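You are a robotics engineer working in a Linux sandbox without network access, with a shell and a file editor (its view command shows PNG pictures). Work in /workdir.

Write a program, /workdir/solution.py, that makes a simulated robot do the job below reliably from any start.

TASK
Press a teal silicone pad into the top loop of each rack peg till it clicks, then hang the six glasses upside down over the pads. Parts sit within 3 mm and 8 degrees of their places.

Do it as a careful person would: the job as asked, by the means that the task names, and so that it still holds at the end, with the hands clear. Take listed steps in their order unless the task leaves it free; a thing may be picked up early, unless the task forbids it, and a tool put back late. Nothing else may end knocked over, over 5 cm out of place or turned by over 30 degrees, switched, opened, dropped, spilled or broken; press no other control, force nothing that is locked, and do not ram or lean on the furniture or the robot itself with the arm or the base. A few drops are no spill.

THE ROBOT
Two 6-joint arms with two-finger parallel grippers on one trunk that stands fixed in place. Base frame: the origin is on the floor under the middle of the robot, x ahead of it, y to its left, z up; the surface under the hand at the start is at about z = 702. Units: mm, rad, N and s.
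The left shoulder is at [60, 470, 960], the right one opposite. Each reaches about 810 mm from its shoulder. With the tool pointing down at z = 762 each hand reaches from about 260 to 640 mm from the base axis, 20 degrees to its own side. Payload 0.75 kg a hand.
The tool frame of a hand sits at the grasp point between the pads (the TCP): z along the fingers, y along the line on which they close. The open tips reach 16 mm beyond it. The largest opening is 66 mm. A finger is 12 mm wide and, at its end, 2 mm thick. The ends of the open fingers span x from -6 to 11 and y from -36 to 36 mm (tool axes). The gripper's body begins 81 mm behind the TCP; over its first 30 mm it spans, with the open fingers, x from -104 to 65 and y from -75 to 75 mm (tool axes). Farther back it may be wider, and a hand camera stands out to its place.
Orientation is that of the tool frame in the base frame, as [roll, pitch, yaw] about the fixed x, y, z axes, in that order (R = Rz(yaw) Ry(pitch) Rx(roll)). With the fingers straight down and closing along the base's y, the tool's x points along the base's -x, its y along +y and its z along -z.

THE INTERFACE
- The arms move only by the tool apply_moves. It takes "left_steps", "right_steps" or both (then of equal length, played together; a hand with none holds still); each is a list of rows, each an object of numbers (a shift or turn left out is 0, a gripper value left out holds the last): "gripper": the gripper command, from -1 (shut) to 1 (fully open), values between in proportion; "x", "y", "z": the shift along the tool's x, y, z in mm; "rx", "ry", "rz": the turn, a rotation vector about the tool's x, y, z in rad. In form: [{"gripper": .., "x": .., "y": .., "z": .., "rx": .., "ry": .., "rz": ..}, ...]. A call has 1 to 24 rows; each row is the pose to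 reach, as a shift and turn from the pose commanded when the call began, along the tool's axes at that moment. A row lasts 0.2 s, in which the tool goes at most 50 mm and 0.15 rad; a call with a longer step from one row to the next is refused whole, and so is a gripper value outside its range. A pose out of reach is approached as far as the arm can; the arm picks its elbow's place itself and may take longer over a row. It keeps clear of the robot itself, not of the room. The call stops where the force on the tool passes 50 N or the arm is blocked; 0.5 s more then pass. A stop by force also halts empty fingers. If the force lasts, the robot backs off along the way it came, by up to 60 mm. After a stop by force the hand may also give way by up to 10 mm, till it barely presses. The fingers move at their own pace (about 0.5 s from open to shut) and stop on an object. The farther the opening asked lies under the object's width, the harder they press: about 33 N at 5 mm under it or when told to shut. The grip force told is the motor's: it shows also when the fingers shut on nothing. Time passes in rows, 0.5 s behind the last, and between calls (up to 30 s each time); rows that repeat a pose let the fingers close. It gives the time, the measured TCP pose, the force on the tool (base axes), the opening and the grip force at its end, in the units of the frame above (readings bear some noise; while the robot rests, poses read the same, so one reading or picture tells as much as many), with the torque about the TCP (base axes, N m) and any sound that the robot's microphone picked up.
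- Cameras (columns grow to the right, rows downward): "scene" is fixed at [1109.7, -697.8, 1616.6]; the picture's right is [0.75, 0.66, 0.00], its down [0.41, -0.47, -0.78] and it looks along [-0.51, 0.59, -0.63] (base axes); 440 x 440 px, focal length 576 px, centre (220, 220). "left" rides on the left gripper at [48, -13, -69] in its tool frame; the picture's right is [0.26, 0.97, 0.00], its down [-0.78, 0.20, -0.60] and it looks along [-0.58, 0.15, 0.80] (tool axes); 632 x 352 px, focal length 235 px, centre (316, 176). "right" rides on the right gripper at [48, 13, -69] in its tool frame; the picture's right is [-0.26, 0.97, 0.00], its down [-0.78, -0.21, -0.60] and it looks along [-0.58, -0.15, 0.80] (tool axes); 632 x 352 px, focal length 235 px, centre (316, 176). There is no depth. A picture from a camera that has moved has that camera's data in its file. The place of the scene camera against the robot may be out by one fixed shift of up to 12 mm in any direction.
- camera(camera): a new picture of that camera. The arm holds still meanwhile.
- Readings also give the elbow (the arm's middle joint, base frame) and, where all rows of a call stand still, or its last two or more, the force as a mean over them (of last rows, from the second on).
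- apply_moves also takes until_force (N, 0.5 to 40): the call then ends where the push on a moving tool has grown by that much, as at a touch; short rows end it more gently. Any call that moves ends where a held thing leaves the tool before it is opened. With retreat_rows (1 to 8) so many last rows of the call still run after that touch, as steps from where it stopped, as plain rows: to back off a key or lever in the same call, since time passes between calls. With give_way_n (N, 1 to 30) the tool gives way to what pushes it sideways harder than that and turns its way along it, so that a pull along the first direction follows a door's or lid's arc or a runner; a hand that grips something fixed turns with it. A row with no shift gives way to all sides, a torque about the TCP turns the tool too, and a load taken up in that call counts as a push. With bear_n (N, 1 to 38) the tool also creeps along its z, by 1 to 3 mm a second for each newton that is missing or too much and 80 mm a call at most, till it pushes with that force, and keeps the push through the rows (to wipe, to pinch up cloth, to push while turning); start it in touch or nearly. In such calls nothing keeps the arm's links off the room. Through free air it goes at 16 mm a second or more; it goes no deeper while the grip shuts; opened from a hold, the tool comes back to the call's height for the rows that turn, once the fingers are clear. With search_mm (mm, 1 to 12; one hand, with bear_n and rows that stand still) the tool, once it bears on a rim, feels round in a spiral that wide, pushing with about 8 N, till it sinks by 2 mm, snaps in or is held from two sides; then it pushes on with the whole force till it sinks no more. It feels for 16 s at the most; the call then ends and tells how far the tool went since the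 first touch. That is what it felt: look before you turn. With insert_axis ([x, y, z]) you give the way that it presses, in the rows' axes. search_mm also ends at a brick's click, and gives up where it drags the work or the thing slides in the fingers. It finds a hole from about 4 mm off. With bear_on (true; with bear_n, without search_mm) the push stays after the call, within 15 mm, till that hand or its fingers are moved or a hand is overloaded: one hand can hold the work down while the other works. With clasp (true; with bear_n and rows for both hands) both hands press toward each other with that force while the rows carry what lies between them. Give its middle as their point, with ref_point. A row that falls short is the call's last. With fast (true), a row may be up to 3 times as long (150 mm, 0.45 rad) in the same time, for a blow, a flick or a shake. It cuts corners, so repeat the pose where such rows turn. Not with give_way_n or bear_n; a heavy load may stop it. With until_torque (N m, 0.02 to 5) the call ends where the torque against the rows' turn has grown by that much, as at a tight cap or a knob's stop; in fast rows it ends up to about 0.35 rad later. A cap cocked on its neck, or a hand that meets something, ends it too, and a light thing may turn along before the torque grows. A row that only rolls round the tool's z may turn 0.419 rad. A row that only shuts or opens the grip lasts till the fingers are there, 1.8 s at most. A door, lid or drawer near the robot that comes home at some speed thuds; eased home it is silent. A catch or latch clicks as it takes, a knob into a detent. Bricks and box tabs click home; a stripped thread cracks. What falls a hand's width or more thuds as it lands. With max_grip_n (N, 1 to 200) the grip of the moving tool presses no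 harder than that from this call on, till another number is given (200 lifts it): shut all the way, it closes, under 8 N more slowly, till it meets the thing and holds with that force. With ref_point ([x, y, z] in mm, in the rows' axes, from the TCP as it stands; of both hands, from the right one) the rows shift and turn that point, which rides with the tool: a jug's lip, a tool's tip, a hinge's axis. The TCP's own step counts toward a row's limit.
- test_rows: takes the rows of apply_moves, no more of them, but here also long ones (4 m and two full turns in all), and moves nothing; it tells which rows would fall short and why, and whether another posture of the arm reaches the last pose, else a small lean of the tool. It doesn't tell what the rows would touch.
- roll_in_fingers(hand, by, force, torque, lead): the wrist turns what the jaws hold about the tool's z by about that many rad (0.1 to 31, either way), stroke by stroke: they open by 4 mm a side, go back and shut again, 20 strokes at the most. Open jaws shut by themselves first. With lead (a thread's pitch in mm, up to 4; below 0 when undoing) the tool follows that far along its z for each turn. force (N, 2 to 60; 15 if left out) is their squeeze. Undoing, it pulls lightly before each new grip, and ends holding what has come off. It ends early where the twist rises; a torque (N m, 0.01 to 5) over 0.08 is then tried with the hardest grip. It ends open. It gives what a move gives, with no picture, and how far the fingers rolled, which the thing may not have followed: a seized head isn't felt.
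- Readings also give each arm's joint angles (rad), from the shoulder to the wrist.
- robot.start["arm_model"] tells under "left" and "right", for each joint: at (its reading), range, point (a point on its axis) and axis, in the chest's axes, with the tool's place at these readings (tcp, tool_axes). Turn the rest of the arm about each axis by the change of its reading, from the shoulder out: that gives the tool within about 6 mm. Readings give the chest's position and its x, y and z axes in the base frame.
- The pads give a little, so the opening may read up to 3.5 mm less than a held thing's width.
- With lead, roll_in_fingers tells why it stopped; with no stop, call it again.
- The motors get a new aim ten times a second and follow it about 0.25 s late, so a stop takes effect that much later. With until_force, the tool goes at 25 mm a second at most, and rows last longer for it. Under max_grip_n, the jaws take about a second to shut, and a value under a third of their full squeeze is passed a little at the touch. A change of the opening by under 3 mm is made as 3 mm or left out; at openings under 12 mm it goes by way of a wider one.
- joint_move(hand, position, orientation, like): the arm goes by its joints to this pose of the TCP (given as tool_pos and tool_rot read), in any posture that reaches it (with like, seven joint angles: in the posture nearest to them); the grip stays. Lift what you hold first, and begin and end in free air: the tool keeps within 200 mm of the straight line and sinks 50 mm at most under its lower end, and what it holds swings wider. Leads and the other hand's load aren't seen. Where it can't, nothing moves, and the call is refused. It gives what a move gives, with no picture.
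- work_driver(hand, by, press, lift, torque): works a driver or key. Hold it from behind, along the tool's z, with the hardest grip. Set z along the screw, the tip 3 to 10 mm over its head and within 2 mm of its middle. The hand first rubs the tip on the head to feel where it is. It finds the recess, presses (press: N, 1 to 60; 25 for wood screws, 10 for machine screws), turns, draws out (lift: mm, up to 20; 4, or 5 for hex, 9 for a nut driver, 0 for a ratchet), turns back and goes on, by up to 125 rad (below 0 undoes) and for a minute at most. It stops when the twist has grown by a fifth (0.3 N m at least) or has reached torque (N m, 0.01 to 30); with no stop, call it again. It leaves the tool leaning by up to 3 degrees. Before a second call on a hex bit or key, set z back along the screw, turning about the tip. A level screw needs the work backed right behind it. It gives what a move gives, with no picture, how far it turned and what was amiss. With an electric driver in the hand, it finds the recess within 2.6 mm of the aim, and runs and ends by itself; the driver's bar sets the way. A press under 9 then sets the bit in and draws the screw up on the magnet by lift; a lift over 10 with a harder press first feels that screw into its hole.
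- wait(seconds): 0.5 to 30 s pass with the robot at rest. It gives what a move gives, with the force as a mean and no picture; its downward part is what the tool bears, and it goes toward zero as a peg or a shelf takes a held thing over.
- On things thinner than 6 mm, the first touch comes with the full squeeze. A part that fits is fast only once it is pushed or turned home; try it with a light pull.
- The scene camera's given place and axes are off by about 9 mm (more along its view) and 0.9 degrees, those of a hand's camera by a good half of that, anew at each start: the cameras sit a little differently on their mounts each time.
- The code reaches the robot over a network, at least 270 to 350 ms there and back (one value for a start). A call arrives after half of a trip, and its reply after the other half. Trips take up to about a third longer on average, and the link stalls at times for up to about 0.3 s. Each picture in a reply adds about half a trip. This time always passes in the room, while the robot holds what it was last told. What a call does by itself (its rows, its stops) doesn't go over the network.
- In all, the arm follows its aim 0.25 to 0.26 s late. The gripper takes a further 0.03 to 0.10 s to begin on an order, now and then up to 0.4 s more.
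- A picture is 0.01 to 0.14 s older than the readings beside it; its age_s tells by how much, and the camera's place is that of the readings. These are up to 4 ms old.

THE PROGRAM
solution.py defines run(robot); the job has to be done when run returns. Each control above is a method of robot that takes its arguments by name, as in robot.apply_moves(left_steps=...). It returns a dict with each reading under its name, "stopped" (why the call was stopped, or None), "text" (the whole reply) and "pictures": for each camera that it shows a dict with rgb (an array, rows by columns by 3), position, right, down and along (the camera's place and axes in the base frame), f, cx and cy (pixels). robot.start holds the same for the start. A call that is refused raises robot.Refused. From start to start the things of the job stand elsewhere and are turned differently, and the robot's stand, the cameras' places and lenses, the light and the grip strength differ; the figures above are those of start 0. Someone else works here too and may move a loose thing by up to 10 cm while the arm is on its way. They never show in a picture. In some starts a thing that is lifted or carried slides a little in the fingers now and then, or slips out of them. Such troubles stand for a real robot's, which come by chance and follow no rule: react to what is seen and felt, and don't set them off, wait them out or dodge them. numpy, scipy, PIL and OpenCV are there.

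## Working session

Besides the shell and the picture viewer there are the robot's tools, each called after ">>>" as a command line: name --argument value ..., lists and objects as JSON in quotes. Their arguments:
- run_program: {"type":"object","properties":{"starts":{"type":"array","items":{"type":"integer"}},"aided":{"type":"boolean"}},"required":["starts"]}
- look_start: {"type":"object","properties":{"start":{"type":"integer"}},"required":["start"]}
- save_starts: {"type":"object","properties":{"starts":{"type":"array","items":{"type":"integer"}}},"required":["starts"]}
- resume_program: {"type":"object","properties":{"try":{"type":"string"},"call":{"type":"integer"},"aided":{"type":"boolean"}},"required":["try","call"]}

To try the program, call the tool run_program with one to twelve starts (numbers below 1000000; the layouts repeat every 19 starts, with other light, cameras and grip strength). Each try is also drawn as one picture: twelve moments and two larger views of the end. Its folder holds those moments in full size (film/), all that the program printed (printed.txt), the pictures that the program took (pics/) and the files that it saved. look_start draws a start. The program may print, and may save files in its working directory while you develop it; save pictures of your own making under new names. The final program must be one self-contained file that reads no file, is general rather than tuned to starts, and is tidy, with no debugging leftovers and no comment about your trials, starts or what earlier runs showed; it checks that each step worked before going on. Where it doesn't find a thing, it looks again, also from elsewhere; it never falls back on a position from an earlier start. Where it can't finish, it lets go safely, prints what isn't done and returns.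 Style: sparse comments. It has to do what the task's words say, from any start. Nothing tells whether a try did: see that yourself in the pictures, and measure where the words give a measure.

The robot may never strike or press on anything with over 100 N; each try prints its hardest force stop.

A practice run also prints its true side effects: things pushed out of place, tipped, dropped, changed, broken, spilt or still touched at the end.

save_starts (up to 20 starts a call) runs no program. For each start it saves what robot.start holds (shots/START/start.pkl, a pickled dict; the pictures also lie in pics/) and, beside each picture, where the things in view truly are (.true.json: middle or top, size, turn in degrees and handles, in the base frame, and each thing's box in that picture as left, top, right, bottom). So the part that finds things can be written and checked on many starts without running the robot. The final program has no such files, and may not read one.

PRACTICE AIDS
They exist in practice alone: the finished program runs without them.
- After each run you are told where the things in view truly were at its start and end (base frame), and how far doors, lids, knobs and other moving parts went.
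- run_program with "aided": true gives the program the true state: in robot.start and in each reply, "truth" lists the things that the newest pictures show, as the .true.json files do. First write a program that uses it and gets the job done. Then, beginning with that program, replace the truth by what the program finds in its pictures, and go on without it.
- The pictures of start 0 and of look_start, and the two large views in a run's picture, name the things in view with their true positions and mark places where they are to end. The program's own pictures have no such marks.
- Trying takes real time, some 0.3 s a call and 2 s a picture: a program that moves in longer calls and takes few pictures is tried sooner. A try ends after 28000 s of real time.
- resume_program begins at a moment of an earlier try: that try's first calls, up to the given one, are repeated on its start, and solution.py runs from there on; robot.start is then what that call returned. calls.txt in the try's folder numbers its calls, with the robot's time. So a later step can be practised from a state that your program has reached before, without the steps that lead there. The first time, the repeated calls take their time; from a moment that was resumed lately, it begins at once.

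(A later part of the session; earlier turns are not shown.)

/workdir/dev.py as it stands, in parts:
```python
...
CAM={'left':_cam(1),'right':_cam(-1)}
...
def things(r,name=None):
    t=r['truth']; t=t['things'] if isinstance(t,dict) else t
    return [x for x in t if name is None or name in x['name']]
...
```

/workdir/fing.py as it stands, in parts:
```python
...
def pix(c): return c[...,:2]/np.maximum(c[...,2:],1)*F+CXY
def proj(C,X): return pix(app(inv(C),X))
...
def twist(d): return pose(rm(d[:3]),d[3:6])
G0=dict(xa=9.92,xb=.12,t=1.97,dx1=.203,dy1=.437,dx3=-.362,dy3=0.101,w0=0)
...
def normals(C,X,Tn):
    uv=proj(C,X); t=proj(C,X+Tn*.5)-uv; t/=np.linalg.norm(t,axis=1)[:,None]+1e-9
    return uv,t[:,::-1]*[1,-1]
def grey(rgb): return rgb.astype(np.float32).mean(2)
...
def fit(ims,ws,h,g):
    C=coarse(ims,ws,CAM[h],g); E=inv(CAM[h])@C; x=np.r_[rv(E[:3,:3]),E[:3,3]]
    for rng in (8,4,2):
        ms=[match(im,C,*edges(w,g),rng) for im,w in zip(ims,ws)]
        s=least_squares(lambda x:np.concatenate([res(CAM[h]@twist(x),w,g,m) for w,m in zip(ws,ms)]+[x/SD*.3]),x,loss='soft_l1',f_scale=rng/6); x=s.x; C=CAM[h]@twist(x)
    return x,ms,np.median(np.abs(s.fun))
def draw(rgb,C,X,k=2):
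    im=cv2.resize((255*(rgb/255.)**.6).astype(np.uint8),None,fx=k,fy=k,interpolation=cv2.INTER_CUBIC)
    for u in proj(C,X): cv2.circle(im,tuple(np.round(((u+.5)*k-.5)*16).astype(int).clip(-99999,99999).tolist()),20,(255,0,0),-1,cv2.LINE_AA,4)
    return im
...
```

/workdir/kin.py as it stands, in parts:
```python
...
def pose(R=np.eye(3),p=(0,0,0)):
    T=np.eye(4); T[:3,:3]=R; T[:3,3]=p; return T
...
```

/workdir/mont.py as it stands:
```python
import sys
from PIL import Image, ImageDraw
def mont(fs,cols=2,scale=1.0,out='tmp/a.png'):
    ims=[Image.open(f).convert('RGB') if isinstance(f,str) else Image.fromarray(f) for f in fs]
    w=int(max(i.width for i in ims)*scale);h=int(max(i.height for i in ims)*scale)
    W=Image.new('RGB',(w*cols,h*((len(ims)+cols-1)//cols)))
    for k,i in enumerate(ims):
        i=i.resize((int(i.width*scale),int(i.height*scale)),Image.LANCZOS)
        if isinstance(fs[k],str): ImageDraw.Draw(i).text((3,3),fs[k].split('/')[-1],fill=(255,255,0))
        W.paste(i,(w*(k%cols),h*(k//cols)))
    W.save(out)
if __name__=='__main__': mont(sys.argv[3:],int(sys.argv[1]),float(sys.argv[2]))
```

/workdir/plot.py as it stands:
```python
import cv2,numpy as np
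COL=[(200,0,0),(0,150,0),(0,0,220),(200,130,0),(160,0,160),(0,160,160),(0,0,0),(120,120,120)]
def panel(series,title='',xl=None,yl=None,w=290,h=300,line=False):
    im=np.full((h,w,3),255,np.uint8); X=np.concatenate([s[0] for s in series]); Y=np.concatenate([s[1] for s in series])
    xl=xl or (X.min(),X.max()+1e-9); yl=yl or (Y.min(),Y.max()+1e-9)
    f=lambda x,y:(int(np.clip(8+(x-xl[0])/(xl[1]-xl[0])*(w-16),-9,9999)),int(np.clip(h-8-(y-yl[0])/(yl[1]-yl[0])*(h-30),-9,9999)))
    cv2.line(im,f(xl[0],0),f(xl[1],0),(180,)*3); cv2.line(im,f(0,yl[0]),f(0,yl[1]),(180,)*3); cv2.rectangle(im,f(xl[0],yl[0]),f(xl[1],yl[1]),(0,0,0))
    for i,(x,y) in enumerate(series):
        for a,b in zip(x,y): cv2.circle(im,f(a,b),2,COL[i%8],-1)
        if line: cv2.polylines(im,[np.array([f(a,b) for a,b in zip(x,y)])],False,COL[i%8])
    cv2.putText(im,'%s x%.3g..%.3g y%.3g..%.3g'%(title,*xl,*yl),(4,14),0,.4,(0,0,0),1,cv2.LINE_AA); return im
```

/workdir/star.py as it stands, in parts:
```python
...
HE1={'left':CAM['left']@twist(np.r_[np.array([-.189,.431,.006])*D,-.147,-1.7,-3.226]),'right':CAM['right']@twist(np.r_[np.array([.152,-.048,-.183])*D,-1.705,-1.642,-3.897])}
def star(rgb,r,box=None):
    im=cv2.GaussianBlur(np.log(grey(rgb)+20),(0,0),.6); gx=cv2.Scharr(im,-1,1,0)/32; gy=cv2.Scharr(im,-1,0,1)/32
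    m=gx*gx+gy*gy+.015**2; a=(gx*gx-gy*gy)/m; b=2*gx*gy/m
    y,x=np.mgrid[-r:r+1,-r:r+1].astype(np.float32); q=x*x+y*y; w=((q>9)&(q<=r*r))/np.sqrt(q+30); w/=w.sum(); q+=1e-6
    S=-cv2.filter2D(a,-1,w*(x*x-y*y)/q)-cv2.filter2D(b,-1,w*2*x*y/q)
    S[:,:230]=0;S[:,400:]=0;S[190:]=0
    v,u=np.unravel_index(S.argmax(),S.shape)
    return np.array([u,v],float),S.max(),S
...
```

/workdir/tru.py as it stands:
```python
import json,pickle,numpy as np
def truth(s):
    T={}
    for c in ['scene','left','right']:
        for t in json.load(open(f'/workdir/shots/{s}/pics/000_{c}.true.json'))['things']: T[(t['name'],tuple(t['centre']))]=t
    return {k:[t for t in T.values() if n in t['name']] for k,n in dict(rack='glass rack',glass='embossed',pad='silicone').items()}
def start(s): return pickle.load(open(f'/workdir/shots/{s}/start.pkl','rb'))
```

View /workdir/tmp/a.png

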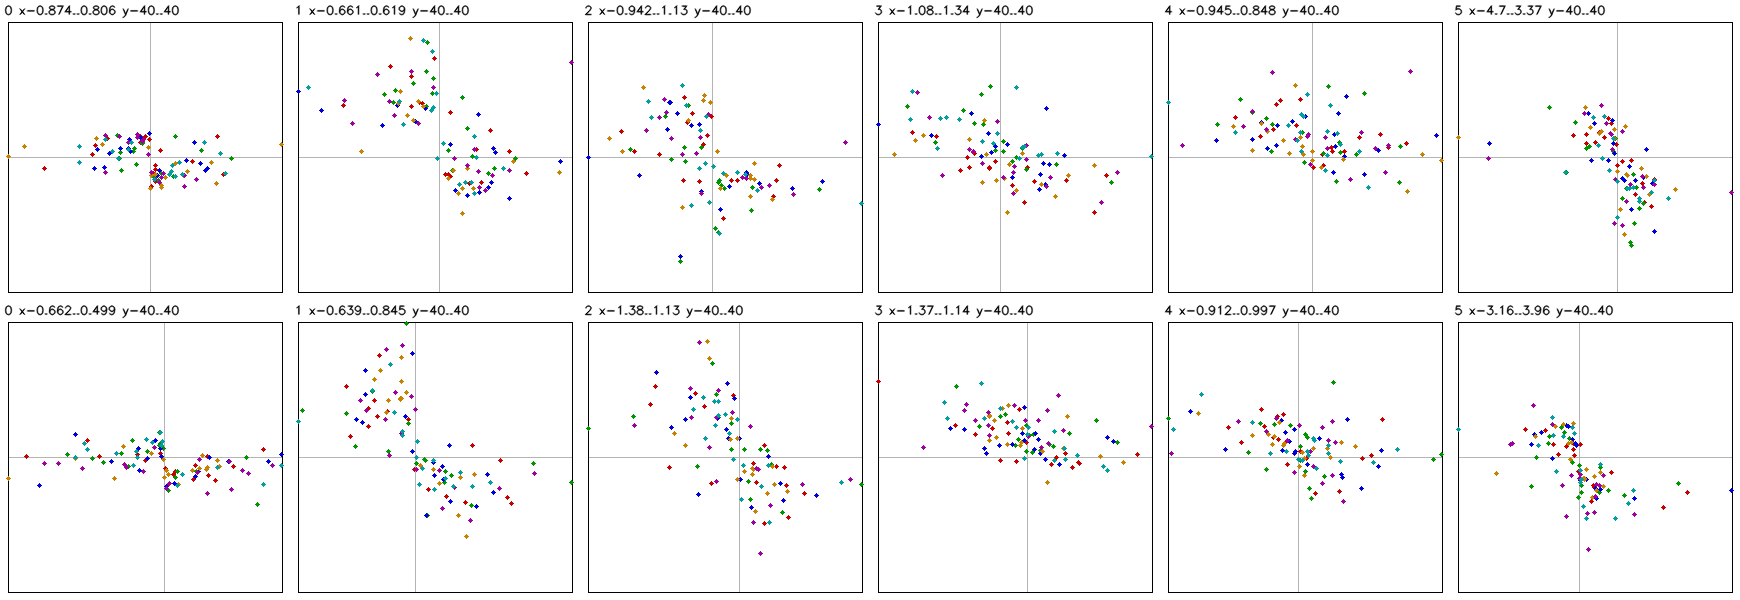

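```bash
cd /workdir && cat > rack.py <<'EOF'
from fing import *
import time
RP=dict(W=14.87,fx=37.9,fz=32.2,kx=55.35,kz=164.9,a=8.06,sl=-2.85,rx=25.3,rz=29.1,gx=82,gy=127.6,gr=30,gz=6.7,h0=128.2,h1=122.3,hz=197,y0=-8.3,P=93.3,b0=224.2,bw=64,x0=0)
def model(p=RP):
    L=[]
    def wire(P,r):
        P=np.array(P,float); t=np.diff(P,axis=0); L.append(np.c_[(P[1:]+P[:-1])/2,t/np.linalg.norm(t,axis=1)[:,None],np.full(len(t),r)])
    for s in (-1,1):
        d=np.array([s*np.cos(p['sl']*D),0,np.sin(p['sl']*D)]); Y=np.array([0,p['W'],0])
        for g in (-1,0,1):
            k=np.array([s*p['kx']+p['x0'],p['y0']+g*p['P'],p['kz']]); f=np.array([s*p['fx']+p['x0'],k[1],p['fz']])
            for w in (-Y,Y): wire(np.linspace(f+w,k+w,11),1.25); wire(np.linspace(k+w,k+w+d*p['a'],3),1.25)
            t=np.linspace(0,np.pi,11)[:,None]; wire(k+d*p['a']+1.012*(Y*np.cos(t)+d*p['W']*np.sin(t)),1.25)
        wire(np.linspace((s*p['rx'],-100,p['rz']),(s*p['rx'],100,p['rz']),17),1.6)
        wire(np.linspace((-45,s*p['gy'],p['gz']),(45,s*p['gy'],p['gz']),7),3)
        t=np.linspace(0,np.pi/2,6)
        for g in (-1,1): wire(np.c_[g*(p['gx']-p['gr']+p['gr']*np.cos(t)),s*(p['gy']-p['gr']+p['gr']*np.sin(t)),0*t+p['gz']],3)
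        wire(np.linspace((0,s*p['h0'],30),(0,s*p['h1'],185),11),3.7)
        wire(np.linspace((0,s*70,p['hz']),(0,s*110,p['hz']),5),3.7)
    y=np.linspace(-50,50,11); wire(np.c_[0*y,y,p['hz']+(p['b0']-p['hz'])*np.cos(np.pi/2*y/p['bw'])],3.7)
    return np.vstack(L)
M=model()
def gold(rgb):
    im=rgb.astype(np.float32); s=im[::4,::4]; med=np.median(s[s.sum(2)>120],0); im*=med.mean()/med; r,g,b=im.transpose(2,0,1)
    return np.clip(((r+g)/2-b-.5*np.abs(r*.85-g))/(im.mean(2)+30),-.05,.5)
def sample(img,uv):
    return cv2.remap(img,np.ascontiguousarray(uv,np.float32).reshape(len(uv),-1,2),None,cv2.INTER_LINEAR,borderMode=cv2.BORDER_REPLICATE).reshape(uv.shape[:-1])
def ridge(G,C,M,rng):
    uv,n=normals(C,M[:,:3],M[:,3:6]); c=app(inv(C),M[:,:3]); z=c[:,2]
    side=np.linalg.norm(np.cross(c,M[:,3:6]@C[:3,:3]),axis=1)/np.linalg.norm(c,axis=1)
    i=np.where((z>30)&(np.abs(uv-CXY)<CXY-3).all(1)&(side>.2))[0]
    if len(i)==0: return i,uv[i],n[i],z[i],0
    uv,n=uv[i],n[i]; w=np.hypot(np.minimum(M[i,6]*F/z[i],12)*.9,.8); t=n[:,::-1]*[1,-1]
    s=np.linspace(-1,1,41)*(rng+w*.3)[:,None]; k=np.linspace(-3,3,13); ker=(1-k*k)*np.exp(-k*k/2); ker=(ker-ker.mean())*.2
    o=s[:,:,None]+w[:,None,None]*k; q=uv[:,None,None]+o[...,None]*n[:,None,None]
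    r=np.mean([sample(G,q+a*t[:,None,None])@ker for a in (-1.2,0,1.2)],0)
    pk=(r[:,1:-1]>=r[:,:-2])&(r[:,1:-1]>r[:,2:])&(r[:,1:-1]>.025)
    j=np.argmax(pk*r[:,1:-1]*np.exp(-np.linspace(-1,1,39)**2),1)+1; a=np.arange(len(j)); ok=pk[a,j-1]
    d=s[a,j]+.5*(s[:,1]-s[:,0])*(r[a,j-1]-r[a,j+1])/np.minimum(r[a,j-1]-2*r[a,j]+r[a,j+1],-1e-9)
    return i[ok],(uv+d[:,None]*n)[ok],n[ok],1/np.hypot(1,w*.4)[ok],len(i)
def rres(C,M,m): return ((proj(C,M[m[0],:3])-m[1])*m[2]).sum(1)*m[3]
def rcoarse(G,C0,sd,M):
    rng=np.random.default_rng(0); mu=np.zeros(6); cov=np.diag(sd**2); g=np.clip(G-.03,0,.2); X=M[::2,:3]
    for sg in (6,4.5,3.5,2.7,2,2,1.5):
        B=cv2.GaussianBlur(g,(0,0),sg); B=B-cv2.GaussianBlur(g,(0,0),sg*3); B[[0,-1]]=0; B[:,[0,-1]]=0
        d=rng.multivariate_normal(mu,cov,1500); R=C0[:3,:3]@Rot.from_rotvec(d[:,:3]).as_matrix(); p=app(C0,d[:,3:])
        sc=sample(np.clip(B,-.1/sg,.1/sg),pix((X[None]-p[:,None])@R)).sum(1)
        top=d[np.argsort(-sc)[:60]]; mu=top.mean(0); cov=np.cov(top.T)*1.3
    return C0@twist(top[0])
def refine(G,C,M,C0=None,sd=None,ranges=(6,4,2.5,2)):
    if C0 is None: C0=C; sd=np.array([.05]*3+[15.]*3)
    E=inv(C0)@C; x=np.r_[rv(E[:3,:3]),E[:3,3]]
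    for rng in ranges:
        m=ridge(G,C,M,rng)
        s=least_squares(lambda x:np.r_[rres(C0@twist(x),M,m),x/sd*.4],x,loss='cauchy',f_scale=rng/4,x_scale=sd,ftol=1e-4); x=s.x; C=C0@twist(x)
    return C,m,int((np.abs(s.fun[:-6])<.6).sum())
def track(rgb,C0,sd,M=M):
    G=gold(rgb); return refine(G,rcoarse(G,C0,sd,M),M,C0,sd)
def truerack(start):
    rk=things(start,'glass rack')[0]; return pose(Rz((rk['yaw']+90)*D),(*rk['centre'][:2],rk['foot_top_z'][0])),rk['size'][0]/262
if __name__=='__main__':
    out=[]; bad=[]
    for f in sorted(glob.glob('runs/008*/log.pkl')):
        L=pickle.load(open(f,'rb')); RK,k=truerack(L[-1][2]); Mk=M*[k,k,k,1,1,1,1]
        for h in SH:
            l=[e for e in L if e[0]=='finger' and e[1]==h][:3]
            HE=CAM[h]@twist(fit([grey(e[2]['pictures'][h]['rgb']) for e in l],[e[3][h+'_width'] for e in l],h,G0)[0]); V=[]; t0=time.time()
            for e in L:
                if e[0]=='finger' or e[1]!=h: continue
                T=Tof(e[3],h); rgb=e[2]['pictures'][h]['rgb']; C,m,n=track(rgb,inv(RK)@T@HE,np.array([.04]*3+[8.]*3),Mk)
                V.append(dict(q=ik(h,T),qc=e[0][1],T=T,C=RK@C,n=n,nv=m[4],m=m))
                if n<110: bad.append(draw(rgb,C,Mk[:,:3]))
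            print(f[9:16],h,k,[v['n'] for v in V],round((time.time()-t0)/len(V),2)); out.append(dict(f=f,h=h,HE=HE,RK=RK,k=k,V=V))
    pickle.dump(out,open('tmp/cal.pkl','wb'))
    if bad: mont(bad[::max(1,len(bad)//9)][:9],3,.45)
EOF
python3 rack.py
```

```text
start0/ left 1.0 [155, 128, 185, 145, 164, 135, 133, 149, 163, 181, 146, 112, 154, 156, 139, 161, 152, 163] 0.13
start0/ right 1.0 [120, 118, 127, 129, 158, 141, 143, 137, 150, 127, 172, 125, 164, 137, 102, 136, 132, 123] 0.13
start1/ left 1.0 [175, 166, 190, 152, 165, 160, 128, 168, 127, 121, 136, 162, 137, 149, 149, 160, 174, 144] 0.13
start1/ right 1.0 [183, 176, 150, 163, 156, 167, 188, 172, 184, 185, 157, 190, 149, 140, 156, 169, 171, 191] 0.13
start17 left 0.9694656488549618 [155, 178, 183, 145, 169, 164, 175, 175, 184, 148, 206, 163, 161, 162, 161, 160, 153, 142] 0.13
start17 right 0.9694656488549618 [155, 147, 170, 166, 148, 162, 133, 125, 157, 176, 100, 158, 132, 155, 142, 115, 178, 163] 0.12
start2/ left 1.0 [174, 163, 106, 146, 180, 164, 127, 119, 120, 189, 124, 189, 134, 171, 174, 176, 169, 145] 0.12
start2/ right 1.0 [146, 178, 164, 138, 168, 137, 99, 93, 166, 155, 132, 151, 154, 145, 147, 126, 164, 165] 0.12
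start3/ left 1.0 [128, 172, 142, 139, 133, 125, 121, 170, 149, 147, 172, 158, 188, 162, 156, 163, 171, 142] 0.11
start3/ right 1.0 [163, 154, 126, 151, 159, 133, 178, 152, 152, 155, 147, 154, 129, 170, 153, 164, 125, 178] 0.11
start4/ left 1.0 [194, 187, 179, 153, 187, 171, 138, 159, 158, 153, 139, 153, 178, 174, 129, 177, 201, 193] 0.11
start4/ right 1.0 [169, 163, 182, 133, 160, 150, 150, 156, 159, 124, 139, 152, 149, 178, 142, 168, 149, 177] 0.11
```

View /workdir/tmp/a.png

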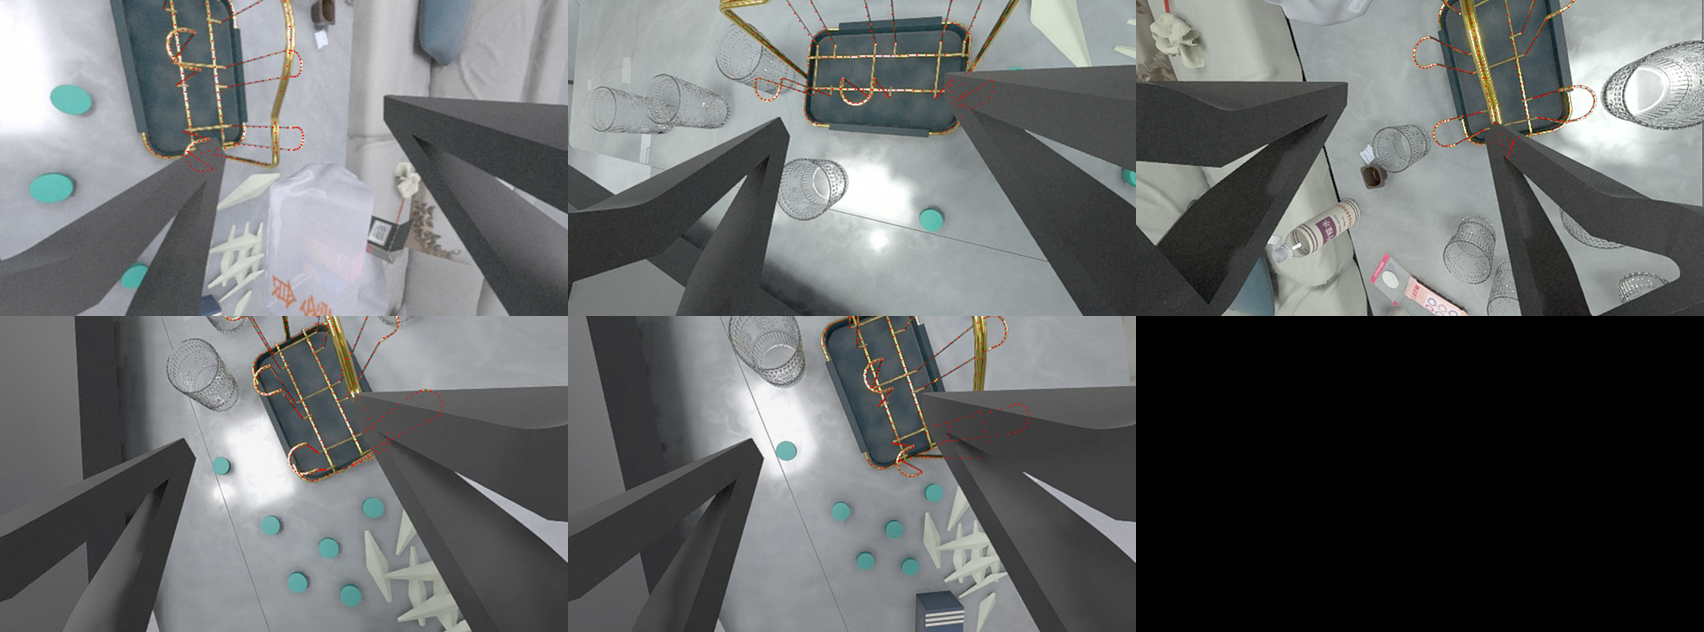

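```bash
cd /workdir && cat > t1.py <<'EOF'
from rack import *
from plot import panel
O=pickle.load(open('tmp/cal.pkl','rb'))
def grav(h,q):
    "joint torques about unit masses"
    def U(q):
        T,e,w=fk(h,q,True); return (.6*e[2]+.9*(e[2]+w[2])/2+.9*app(T,[-15,0,-120])[2])*9.81e-3
    return np.array([-(U(q+d)-U(q-d))/2e-4 for d in np.eye(6)*1e-4])
S={}
for o in O:
    h=o['h']; q=np.array([v['q'] for v in o['V']]); qt=np.array([ik(h,v['C']@inv(o['HE'])) if ik(h,v['C']@inv(o['HE'])) is not None else v['q'] for v in o['V']])
    e=(qt-q+np.pi)%(2*np.pi)-np.pi; g=np.array([grav(h,x) for x in q])
    E=np.array([np.r_[rv((inv(v['T'])@v['C']@inv(o['HE']))[:3,:3])/D,(v['C']@inv(o['HE']))[:3,3]-v['T'][:3,3]] for v in o['V']])
    print(o['f'][9:16],h,E.mean(0).round(1),E.std(0).round(1),(np.median(e,0)/D).round(1))
    for j in range(6):
        S.setdefault((0,j),[]).append((g[:,j],(e-np.median(e,0))[:,j]*1000))
    for j in range(6):
        S.setdefault((1,j),[]).append((np.diff(q[:,j]),(e-np.median(e,0))[1:,j]*1000))
    for j in range(6):
        S.setdefault((2,j),[]).append((q[:,j],(e-np.median(e,0))[:,j]*1000))
mont([panel(v,str(k),yl=(-50,50)) for k,v in S.items()],6)
EOF
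python3 t1.py
```

```text
start0/ left [ 0.1  0.1 -3.7  1.7 -0.7 -2.1] [0.5 0.4 0.2 1.1 2.4 1.4] [-0.2  0.7 -0.6  0.4  0.4  3.3]
start0/ right [-0.3 -0.1 -0.4 -1.2  1.6 -2. ] [0.6 0.4 0.3 1.9 1.3 1.6] [ 0.3 -0.2  0.9  0.2 -1.  -0.3]
start1/ left [ 0.7 -0.  -1.9 -2.2 -3.2  2. ] [1.3 1.3 0.3 2.9 1.8 1.4] [ 0.3 -0.9  1.7  0.  -2.6  1.9]
start1/ right [-0.2  0.4 -2.2  4.4 -2.9 -5.7] [1.6 1.7 0.4 2.1 3.  1.6] [-0.5  2.1 -2.4  0.1  3.  -2.7]
start17 left [-1.  -0.2  3.8  3.3 -2.6 -6.9] [1.9 2.2 1.5 3.3 2.7 4.6] [ 0.8  1.7 -1.3 -3.6  1.2 -1.5]
start17 right [-0.4 -0.2  2.6  1.5 -3.2 -3.2] [1.2 1.3 0.2 2.8 2.3 1.7] [-0.6  0.8 -1.2  0.7  2.1  1.8]
start2/ left [ 0.8 -1.3  2.6  0.1 -5.6 -3.6] [1.7 2.4 1.4 3.  1.8 4.8] [ 2.1  0.4  0.4 -4.7 -1.8  1.3]
start2/ right [ 0.7  0.1  0.3  2.3 -2.1 -5.6] [1.  1.4 0.2 2.5 2.3 1.6] [-0.3  1.3 -1.6 -0.1  2.   0. ]
start3/ left [ 0.5 -0.2 -0.3 -0.9 -6.3 -6.5] [2.2 2.6 1.2 3.1 2.9 4.5] [ 1.8  1.8 -2.3 -5.   1.6  4.2]
start3/ right [-0.2 -0.5 -0.8  0.9  2.9 -0.6] [0.8 0.8 0.3 2.2 1.8 2. ] [ 0.5 -0.1  0.3 -0.7 -1.6 -0.3]
start4/ left [ 0.1 -0.1 -4.6  0.4 -2.3  0.3] [0.9 0.6 0.3 1.7 1.7 1.4] [ 0.1 -0.   0.3  0.7 -1.2  4.2]
start4/ right [ 0.  -0.5 -4.7  0.6  4.7 -3.7] [1.3 1.6 1.  2.8 2.1 3.9] [ 1.3  1.  -0.7 -3.3 -0.1 -1.8]
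```

View /workdir/tmp/a.png

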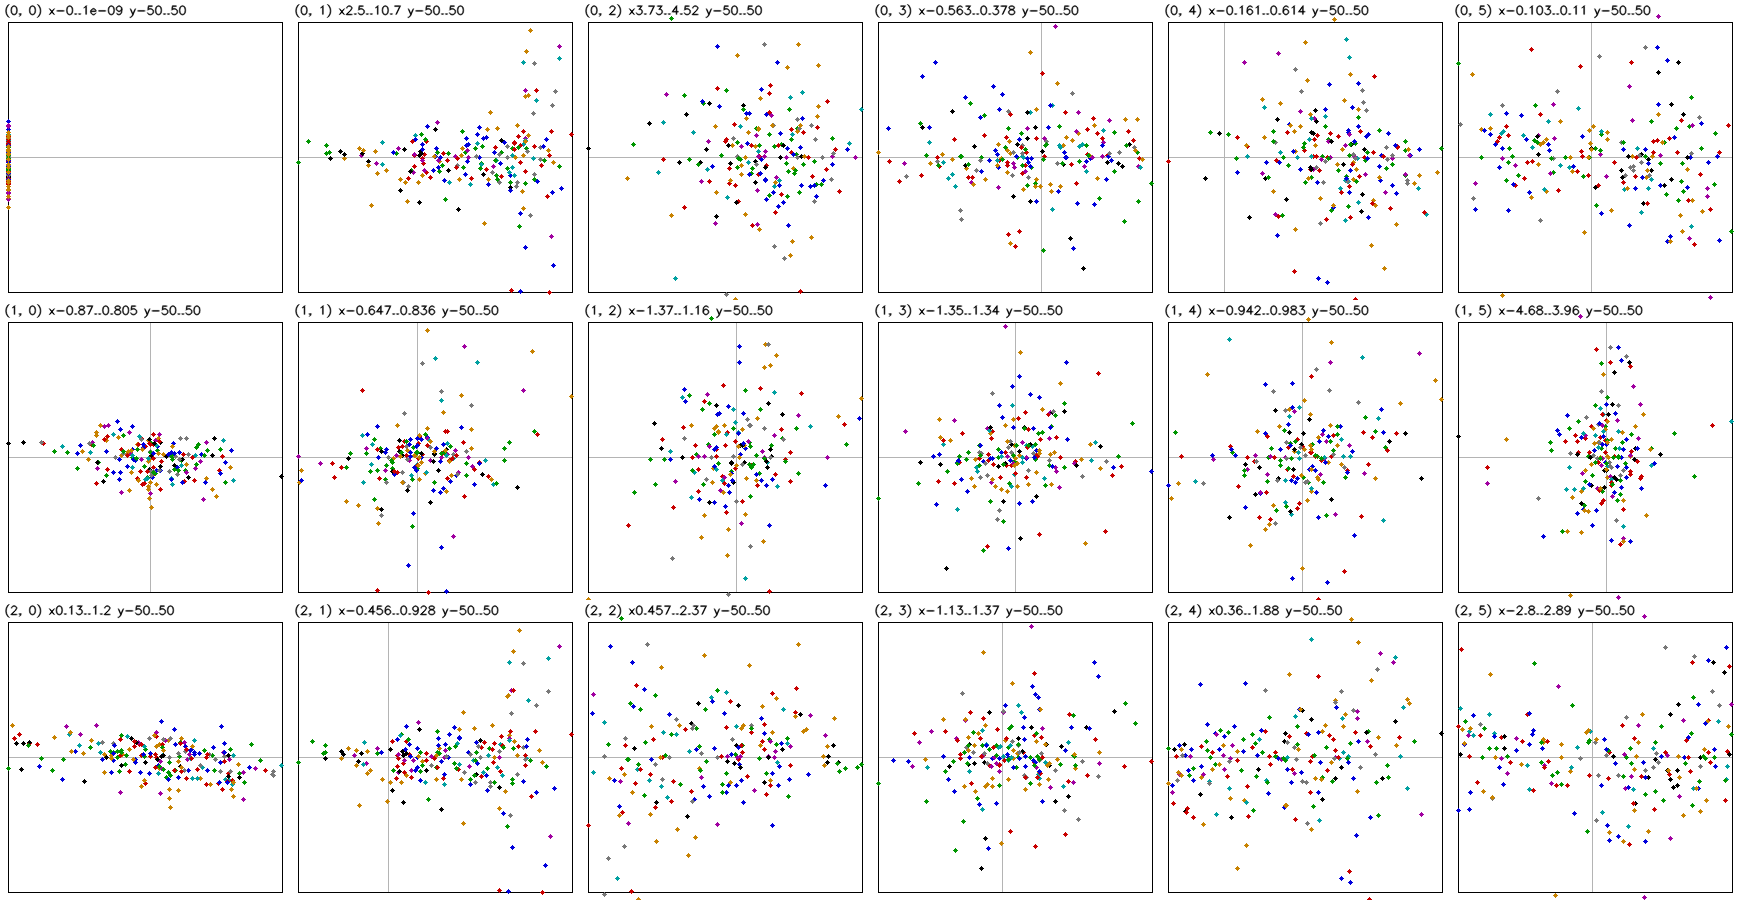

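```bash
cd /workdir && cat > t2.py <<'EOF'
from rack import *
O=pickle.load(open('tmp/cal.pkl','rb'))
def grav(h,q):
    def U(q):
        T,e,w=fk(h,q,True); return (.6*e[2]+.9*(e[2]+w[2])/2+.9*app(T,[-15,0,-120])[2])*9.81e-3
    return np.array([-(U(q+d)-U(q-d))/2e-4 for d in np.eye(6)*1e-4])
for o in O:
    for i,v in enumerate(o['V']): v['g']=grav(o['h'],v['q']); v['dir']=np.sign(v['q']-o['V'][max(i-1,0)]['q'])
def run(name,sd,show=False):
    R=[];X=[]
    for o in O:
        h=o['h']
        def r(x):
            out=[]
            for v in o['V']:
                C=fk(h,v['q']+x[:6]+x[18:24]*v['g']+x[24:30]*v['dir']+x[30:36]*v['q'])@twist(x[6:12])@o['HE']
                K=inv(o['RK']@twist(x[12:18])@pose(p=(0,0,130)))@C@inv(v['C'])@o['RK']@pose(p=(0,0,130))
                out.append(np.r_[rv(K[:3,:3])*200,K[:3,3]])
            return np.r_[np.ravel(out),x/sd]
        x=np.zeros(36)
        for it in range(2):
            r0=r(x); J=np.array([(r(x+d*sd*1e-3)-r0)/1e-3 for d in np.eye(36)]).T; x=x-np.linalg.lstsq(J,r0,rcond=None)[0]*sd
        R.append(r(x)[:-36].reshape(-1,6)); X.append(x)
    R=np.vstack(R); X=np.array(X); print(name,np.sqrt((R**2).mean(0)).round(2))
    if show:
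        for o,x in zip(O,X): print(o['f'][14:16],o['h'][0],(x[:6]/D).round(1),(x[6:9]/D).round(1),x[9:12].round(1),(x[12:15]/D).round(1),x[15:18].round(1))
        print(X.mean(0)[9:12],X.mean(0)[15:18],X.mean(0)[:9]/D,X.mean(0)[12:15]/D); print(X.mean(0)[18:]*1000,'\n',X.std(0)[18:]*1000)
z=[1e-7]*6
run('joints',np.r_[[.05]*6,z,z,z,z,z])
run('+rack',np.r_[[.05]*6,z,[.01]*3,[3]*3,z,z,z])
run('+tool',np.r_[[.05]*6,[.01]*3,[3]*3,[.01]*3,[3]*3,z,z,z],True)
run('+grav',np.r_[[.05]*6,[.01]*3,[3]*3,[.01]*3,[3]*3,[.003]*3,[.03]*3,z,z],True)
run('+dir',np.r_[[.05]*6,[.01]*3,[3]*3,[.01]*3,[3]*3,[.003]*3,[.03]*3,[.005]*6,z])
run('+lin',np.r_[[.05]*6,[.01]*3,[3]*3,[.01]*3,[3]*3,[.003]*3,[.03]*3,z,[.02]*6])
EOF
python3 t2.py
```

```text
joints [1.03 1.12 1.09 2.07 1.95 1.55]
+rack [0.8  0.8  0.7  1.65 1.65 1.13]
+tool [0.64 0.76 0.61 0.91 0.84 0.78]
0/ l [ 0.3  0.  -0.6 -0.2  0.6  3.6] [ 0.2 -0.  -0.1] [-2.2  0.3  2.2] [ 0.2 -0.6 -0.1] [ 0.8 -0.6  3.4]
0/ r [-0.3  0.   0.3  0.9 -0.5 -1. ] [-0.2 -0.1 -0. ] [-1.8  0.2  1.3] [0.1 0.4 0.1] [-0.3 -0.5 -1.5]
1/ l [-0.1 -0.2  0.4  1.1 -1.6  0.8] [ 0.2 -0.2 -0. ] [-2.3  0.7  2.5] [ 0.2  0.3 -0.5] [ 1.8 -0.4 -2.4]
1/ r [-0.1  0.3 -0.1 -0.5  2.2 -1.5] [-0.2 -0.  -0.1] [-2.5 -0.4  3.2] [-0.1 -0.  -0.6] [-5.5 -2.9 -1.8]
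17 l [ 1.2  0.1  0.3 -3.8  1.3 -0.5] [ 0.2 -0.1  0. ] [-2.4  0.3  2.7] [-0.1  0.1  0.4] [-4.4  5.2 -0.5]
17 r [-0.2 -0.3 -0.   0.1  2.   2.2] [-0.2 -0.1  0.1] [-1.9  0.3  3. ] [-0.4 -0.2 -0. ] [-3.2 -1.8  0.4]
2/ l [ 1.5  0.   0.4 -4.  -1.3  0.1] [ 0.1 -0.  -0. ] [-2.6  0.3  3.2] [ 0.   0.2 -0.5] [ 0.5  2.  -2.4]
2/ r [ 0.   0.   0.2 -0.5  1.6  1. ] [-0.1  0.   0. ] [-2.1  0.2  2.7] [ 0.1  0.1 -0.6] [-3.  -0.6 -1. ]
3/ l [ 1.4 -0.1  0.3 -4.7  0.6  3.7] [ 0.2 -0.  -0.1] [-2.7  0.1  4.6] [-0.3 -0.1 -0.2] [-1.3  2.9  0. ]
3/ r [ 0.5  0.1 -0.  -0.7 -1.1 -0.1] [-0.1 -0.2 -0. ] [-2.4 -0.   1.7] [-0.1  0.   0.1] [ 1.9  0.8 -0.4]
4/ l [ 0.   0.3 -0.3  0.5 -0.7  3.6] [ 0.1 -0.  -0.1] [-1.8  0.4  1.1] [ 0.4 -0.2 -0.4] [ 1.2 -0.3 -1.9]
4/ r [ 1.1  0.1 -0.3 -3.3  0.4 -2.1] [-0.2 -0.  -0.1] [-2.4  0.2  3.2] [ 0.  -0.2  0.1] [-0.4 -0.6  2. ]
[-2.255  0.198  2.622] [-0.983  0.267 -0.502] [ 0.451  0.027  0.049 -1.264  0.283  0.815 -0.002 -0.055 -0.043] [ 0.006 -0.002 -0.173]
[ 0.  0. -0. -0. -0.  0. -0. -0.  0.  0.  0.  0. -0.  0. -0.  0.  0.  0.] 
 [0. 0. 0. 0. 0. 0. 0. 0. 0. 0. 0. 0. 0. 0. 0. 0. 0. 0.]
+grav [0.61 0.73 0.6  0.9  0.83 0.75]
0/ l [ 0.3  0.1 -0.1 -0.2  0.6  3.6] [ 0.2 -0.  -0.1] [-2.4  0.3  2.9] [ 0.3 -0.4 -0.1] [0.1 0.2 1.2]
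0/ r [-0.3 -0.2  0.3  0.9 -0.5 -1. ] [-0.2 -0.1 -0. ] [-1.7  0.2  1.1] [0.1 0.4 0.1] [-0.5 -0.7 -0.9]
1/ l [-0.2 -0.2  0.4  1.2 -1.3  0.9] [ 0.1 -0.2 -0. ] [-2.   0.6  0.8] [ 0.   0.3 -0.4] [ 1.3 -0.3 -0.6]
1/ r [-0.1  0.2  0.3 -0.6  2.3 -1.5] [-0.2  0.  -0.1] [-2.2 -0.4  1.3] [-0.  -0.1 -0.6] [-5.3 -2.7  0.9]
17 l [ 1.2  0.2  0.3 -3.8  1.4 -0.5] [ 0.2 -0.1  0. ] [-2.2  0.3  1.9] [-0.1  0.1  0.4] [-4.4  5.2  0.3]
17 r [-0.2 -0.1  0.1  0.1  2.1  2.2] [-0.2 -0.   0.1] [-1.8  0.2  2. ] [-0.3 -0.2 -0. ] [-3.4 -1.9  1.3]
2/ l [ 1.5 -0.2  0.1 -4.  -1.2  0.1] [ 0.1 -0.  -0. ] [-2.4  0.2  2. ] [-0.1  0.1 -0.5] [ 0.5  2.  -0.2]
2/ r [ 0.  -0.4  0.6 -0.6  1.8  1. ] [-0.2  0.1  0. ] [-1.8  0.1  1.7] [ 0.1  0.2 -0.6] [-4.8 -1.9 -0.1]
3/ l [ 1.4  0.7 -0.4 -4.7  0.8  3.6] [ 0.2  0.  -0.1] [-2.4  0.2  3. ] [-0.3 -0.1 -0.3] [-0.6  2.1  0.6]
3/ r [ 0.5 -0.3  0.2 -0.7 -1.1 -0.2] [-0.1 -0.1 -0. ] [-2.4 -0.1  1.1] [-0.  -0.   0.1] [1.  0.3 0.9]
4/ l [ 0.   0.1 -0.1  0.5 -0.6  3.6] [ 0.1  0.  -0.1] [-1.6  0.4 -0. ] [ 0.3 -0.2 -0.4] [ 0.8  0.3 -0.3]
4/ r [ 1.2 -0.3  0.2 -3.2  0.5 -2.1] [-0.2 -0.  -0.1] [-2.4  0.2  3. ] [-0.  -0.1  0.1] [-2.1 -1.4  1.8]
[-2.11   0.187  1.726] [-1.447  0.099  0.415] [ 0.442 -0.033  0.156 -1.258  0.384  0.811 -0.011 -0.043 -0.043] [-0.005 -0.    -0.167]
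[ 0.     0.048 -0.267 -2.337 -5.973  2.465 -0.    -0.     0.     0.     0.     0.    -0.     0.    -0.     0.     0.     0.   ] 
 [ 0.     0.321  0.944  4.31   5.219 10.063  0.     0.     0.     0.     0.     0.     0.     0.     0.     0.     0.     0.   ]
+dir [0.55 0.67 0.54 0.71 0.67 0.63]
+lin [0.59 0.7  0.55 0.86 0.76 0.71]
```

```bash
cd /workdir && cat > t1.py <<'EOF'
from rack import *
from star import *
from tru import start
RK=pose(Rz(-1*D),(546,-65,712)); h='right'
for run in ('015','016'):
  L=pickle.load(open(f'runs/{run}_start1/log.pkl','rb'))
  for e in L[:20]:
    if e[1]!=h: continue
    T=Tof(e[3],h); rgb=e[2]['pictures'][h]['rgb']; C,m,n=track(rgb,inv(RK)@T@HE1[h],np.array([.04]*3+[8.]*3))
    Tt=RK@C@inv(HE1[h]); print(n,T[:3,3],(Tt[:3,3]-T[:3,3]).round(1),(rv(Tt[:3,:3]@T[:3,:3].T)/D).round(1),((ik(h,Tt)-ik(h,T))/D).round(1),e[3]['right_force'],e[3]['right_torque'])
X=[]
for s in range(39):
    S=start(s)
    for h in SH:
        x,ms,r=fit([grey(S['pictures'][h]['rgb'])],[S[h+'_width']],h,G0)
        if r<.2 and ms[0][0].sum()>55: X.append(x)
X=np.array(X); print(len(X),X.mean(0)/[D,D,D,1,1,1],X.std(0)/[D,D,D,1,1,1],np.abs(X).max(0)/[D,D,D,1,1,1])
EOF
python3 t1.py
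```

```text
56 [ 297.1 -165.   844.8] [ 6.  -7.4 -5.5] [-1.9  0.2  2.5] [-0.8  1.1 -0.5 -1.3  0.9 -2.5] [-0.3, 0.2, 2.2] [0.02, 0.01, -0.04]
47 [ 297.4 -165.   838.7] [ 5.  -8.6 -4.7] [-1.5  0.2  2.8] [-1.   0.7 -0.  -1.   0.6 -3.1] [0.2, -1.0, 2.2] [0.05, 0.01, 0.05]
52 [ 296.8 -165.8  834.7] [ 6.2 -7.3 -3.8] [-1.7  0.6  2.4] [-1.1  1.1 -0.8 -0.9  1.4 -2.9] [0.0, 0.5, 2.6] [0.07, 0.01, -0.08]
48 [ 296.1 -165.6  833.6] [ 5.9 -8.8 -0.6] [-1.6  1.1  2.9] [-1.4  0.6 -0.8 -0.2  2.2 -4.1] [-2.7, 0.0, 5.1] [0.02, 0.03, 0.03]
51 [ 296.3 -165.1  833.4] [ 4.4 -8.9 -0.6] [-1.6  0.9  2.8] [-1.2  0.4 -0.5 -0.4  1.9 -3.7] [-4.0, -3.2, 7.4] [0.22, -0.02, 0.03]
47 [ 298.  -164.   833.7] [ 6.2 -6.8 -3.3] [-1.8  0.7  2.3] [-1.1  1.1 -1.1 -0.7  1.8 -2.9] [-2.9, 0.6, 8.7] [0.14, 0.01, -0.02]
51 [ 297.2 -163.7  833.1] [ 6.1 -7.1 -3.5] [-1.7  0.5  2.4] [-1.   1.  -0.8 -0.8  1.4 -2.9] [-3.4, -3.7, 11.5] [0.41, 0.09, 0.07]
48 [ 298.1 -162.2  833.4] [ 4.9 -7.8 -1.9] [-1.4  0.9  2.4] [-1.2  0.6 -0.6 -0.3  1.6 -3.4] [-3.4, -4.8, 17.2] [0.44, 0.05, 0.2]
53 [ 298.8 -161.   833.3] [ 5.3 -6.8 -3.8] [-1.6  0.5  2.3] [-0.9  1.  -0.7 -0.8  1.3 -2.7] [-4.1, -4.1, 18.8] [0.51, 0.19, 0.13]
48 [ 298.3 -158.4  833.1] [ 6.  -4.8  0.2] [-2.   1.4  1.9] [-1.1  1.2 -2.1 -0.2  3.4 -2.8] [-5.7, -5.3, 22.8] [0.53, 0.18, 0.13]
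50 [ 299.9 -156.4  833.1] [ 5.6 -4.7  1. ] [-2.1  1.5  1.8] [-1.   1.1 -2.2 -0.1  3.6 -2.7] [-6.2, -7.7, 26.1] [0.68, 0.3, 0.26]
63 [ 302.2 -147.8  832.4] [ 5.5 -5.   1.7] [-1.8  1.7  1.9] [-1.3  0.9 -2.1  0.5  3.8 -3.5] [-4.1, -0.4, 24.9] [1.03, 0.19, 0.03]
68 [ 297.5 -158.2  830.4] [ 5.  -8.   1.1] [-1.2  1.7  2.8] [-1.9  0.4 -1.1  1.5  3.1 -5.6] [3.7, 7.5, 7.0] [0.02, 0.15, -0.17]
65 [ 294.1 -166.7  830.8] [ 6.1 -8.8  0.1] [-1.4  1.6  3. ] [-2.   0.6 -1.2  1.1  3.  -5.7] [2.5, 5.9, -1.0] [0.17, 0.02, -0.14]
70 [ 292.3 -170.1  838.1] [ 6.1 -8.7 -2.9] [-1.8  0.6  3.1] [-1.4  0.8 -0.7 -0.5  1.8 -4.1] [3.6, 5.4, -3.3] [0.07, -0.05, -0.02]
74 [ 294.1 -169.   838.6] [ 5.4 -8.4 -5.2] [-1.6  0.3  2.9] [-1.3  0.9 -0.3 -0.5  0.9 -3.8] [1.7, 2.8, 2.0] [-0.1, 0.08, 0.0]
73 [ 294.3 -169.   834.1] [ 5.6 -8.5 -4.1] [-1.6  0.6  3. ] [-1.5  0.9 -0.5 -0.1  1.4 -4.3] [1.5, 1.4, 2.6] [-0.13, 0.04, 0.04]
70 [ 294.4 -168.6  830.6] [ 5.2 -8.  -3.2] [-1.5  0.8  2.8] [-1.5  0.8 -0.6  0.2  1.7 -4.4] [-0.1, 0.3, 7.8] [0.08, 0.19, 0.08]
73 [ 296.1 -165.6  830.7] [ 5.6 -8.5 -3.4] [-1.4  0.5  3.1] [-1.5  0.7 -0.4  0.1  1.3 -4.7] [-2.2, -2.7, 16.9] [0.32, 0.25, 0.15]
68 [ 298.7 -161.2  830.8] [ 5.2 -8.9 -2. ] [-1.7  0.8  3.1] [-1.6  0.6 -0.7  0.3  2.1 -4.8] [-3.4, -1.6, 22.7] [0.54, 0.36, 0.13]
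70 [ 299.4 -153.7  830. ] [ 4.4 -6.7 -2.1] [-1.6  0.8  2.7] [-1.3  0.7 -0.9  0.5  2.2 -4.4] [-4.9, -1.3, 31.5] [0.75, 0.38, 0.16]
63 [ 293.2 -170.3  830.9] [ 5.9 -8.2 -2.7] [-1.7  1.2  2.7] [-1.6  1.  -1.1  0.3  2.3 -4.4] [0.6, 2.1, -1.8] [0.07, -0.06, 0.06]
63 [ 289.4 -175.4  839.9] [ 6.2 -6.1  1. ] [-1.4  2.   2.2] [-1.8  1.  -1.9  1.1  3.5 -4.7] [-0.3, -0.1, -4.3] [0.1, -0.08, 0.06]
66 [ 289.3 -175.7  849.2] [ 6.2 -6.4  4.4] [-1.5  2.4  2.3] [-2.   0.7 -2.3  1.4  4.5 -5. ] [-0.9, -0.1, -5.6] [0.08, -0.05, 0.05]
77 [ 288.2 -176.8  864.9] [ 5.8 -6.3 -2.6] [-1.6  0.9  2.3] [-1.3  1.1 -1.1 -0.1  2.  -3.5] [-0.4, -0.5, -4.2] [0.08, -0.02, 0.06]
80 [ 288.1 -177.   865. ] [ 6.2 -5.9 -2.4] [-1.6  1.1  2.2] [-1.4  1.2 -1.3  0.   2.2 -3.5] [0.6, -0.6, -4.6] [0.1, -0.07, 0.07]
74 [ 295.5 -168.4  841.1] [ 5.8 -8.2 -2.2] [-1.5  1.   2.8] [-1.6  0.8 -0.9  0.3  2.1 -4.6] [1.3, 0.6, 3.5] [-0.1, 0.02, 0.08]
71 [ 296.9 -164.4  830.6] [ 5.7 -8.5 -2.4] [-1.5  1.   3. ] [-1.7  0.7 -0.8  0.6  2.  -5.1] [-1.3, -2.4, 17.5] [0.43, 0.28, 0.11]
74 [-0.098  0.074 -0.032  0.259 -0.556  0.087] [0.335 1.153 0.757 3.733 2.811 5.845] [ 1.096  4.383  2.596  9.813  8.61  13.828]
```

```bash
cd /workdir && cat > t1.py <<'EOF'
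from rack import *
from star import *
RK=pose(Rz(-1*D),(546,-65,712)); h='right'
L=[e for e in pickle.load(open(f'runs/015_start1/log.pkl','rb')) if e[1]==h]; out=[]
for i in (2,8,12,13):
    e=L[i]
    T=Tof(e[3],h); rgb=e[2]['pictures'][h]['rgb']; C,m,n=track(rgb,inv(RK)@T@HE1[h],np.array([.04]*3+[8.]*3)); C=RK@C
    uv,s,_=star(rgb,35); d=C[:3,:3]@np.r_[(uv-CXY)/F,1]; g=min(things(e[2],'embossed'),key=lambda t:t['centre'][0])
    print(uv,C[:3,3]+d*(816-C[2,3])/d[2],g,e[3]['right_tool_rot'])
    t=np.linspace(0,6.283,40); X=np.vstack([app(RK,M[:,:3]),np.array(g['centre'])+np.c_[31*np.cos(t),31*np.sin(t),0*t+52]])
    out.append(draw(rgb,C,X))
mont(out,2,.65)
EOF
python3 t1.py
```

```text
[335. 124.] [ 289.477 -164.369  816.   ] {'name': 'embossed glass', 'centre': [292.0, -164.0, 764.0], 'size': [83.0, 83.0, 104.0], 'yaw': -136.0, 'tilt': 180, 'foot_top_z': [712.0, 816.0]} [3.14, 0.0, -3.136]
[250. 149.] [ 293.734 -194.813  816.   ] {'name': 'embossed glass', 'centre': [294.0, -162.0, 766.0], 'size': [83.0, 83.0, 104.0], 'yaw': -136.0, 'tilt': 177, 'foot_top_z': [711.0, 820.0]} [3.119, 0.009, -3.138]
[320. 141.] [ 296.059 -162.447  816.   ] {'name': 'embossed glass', 'centre': [295.0, -159.0, 764.0], 'size': [83.0, 83.0, 104.0], 'yaw': -136.0, 'tilt': 180, 'foot_top_z': [712.0, 816.0]} [2.999, 0.065, -3.138]
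[333. 145.] [ 296.472 -167.24   816.   ] {'name': 'embossed glass', 'centre': [293.0, -166.0, 764.0], 'size': [83.0, 83.0, 104.0], 'yaw': -135.0, 'tilt': 180, 'foot_top_z': [712.0, 816.0]} [3.02, 0.049, -3.138]
```

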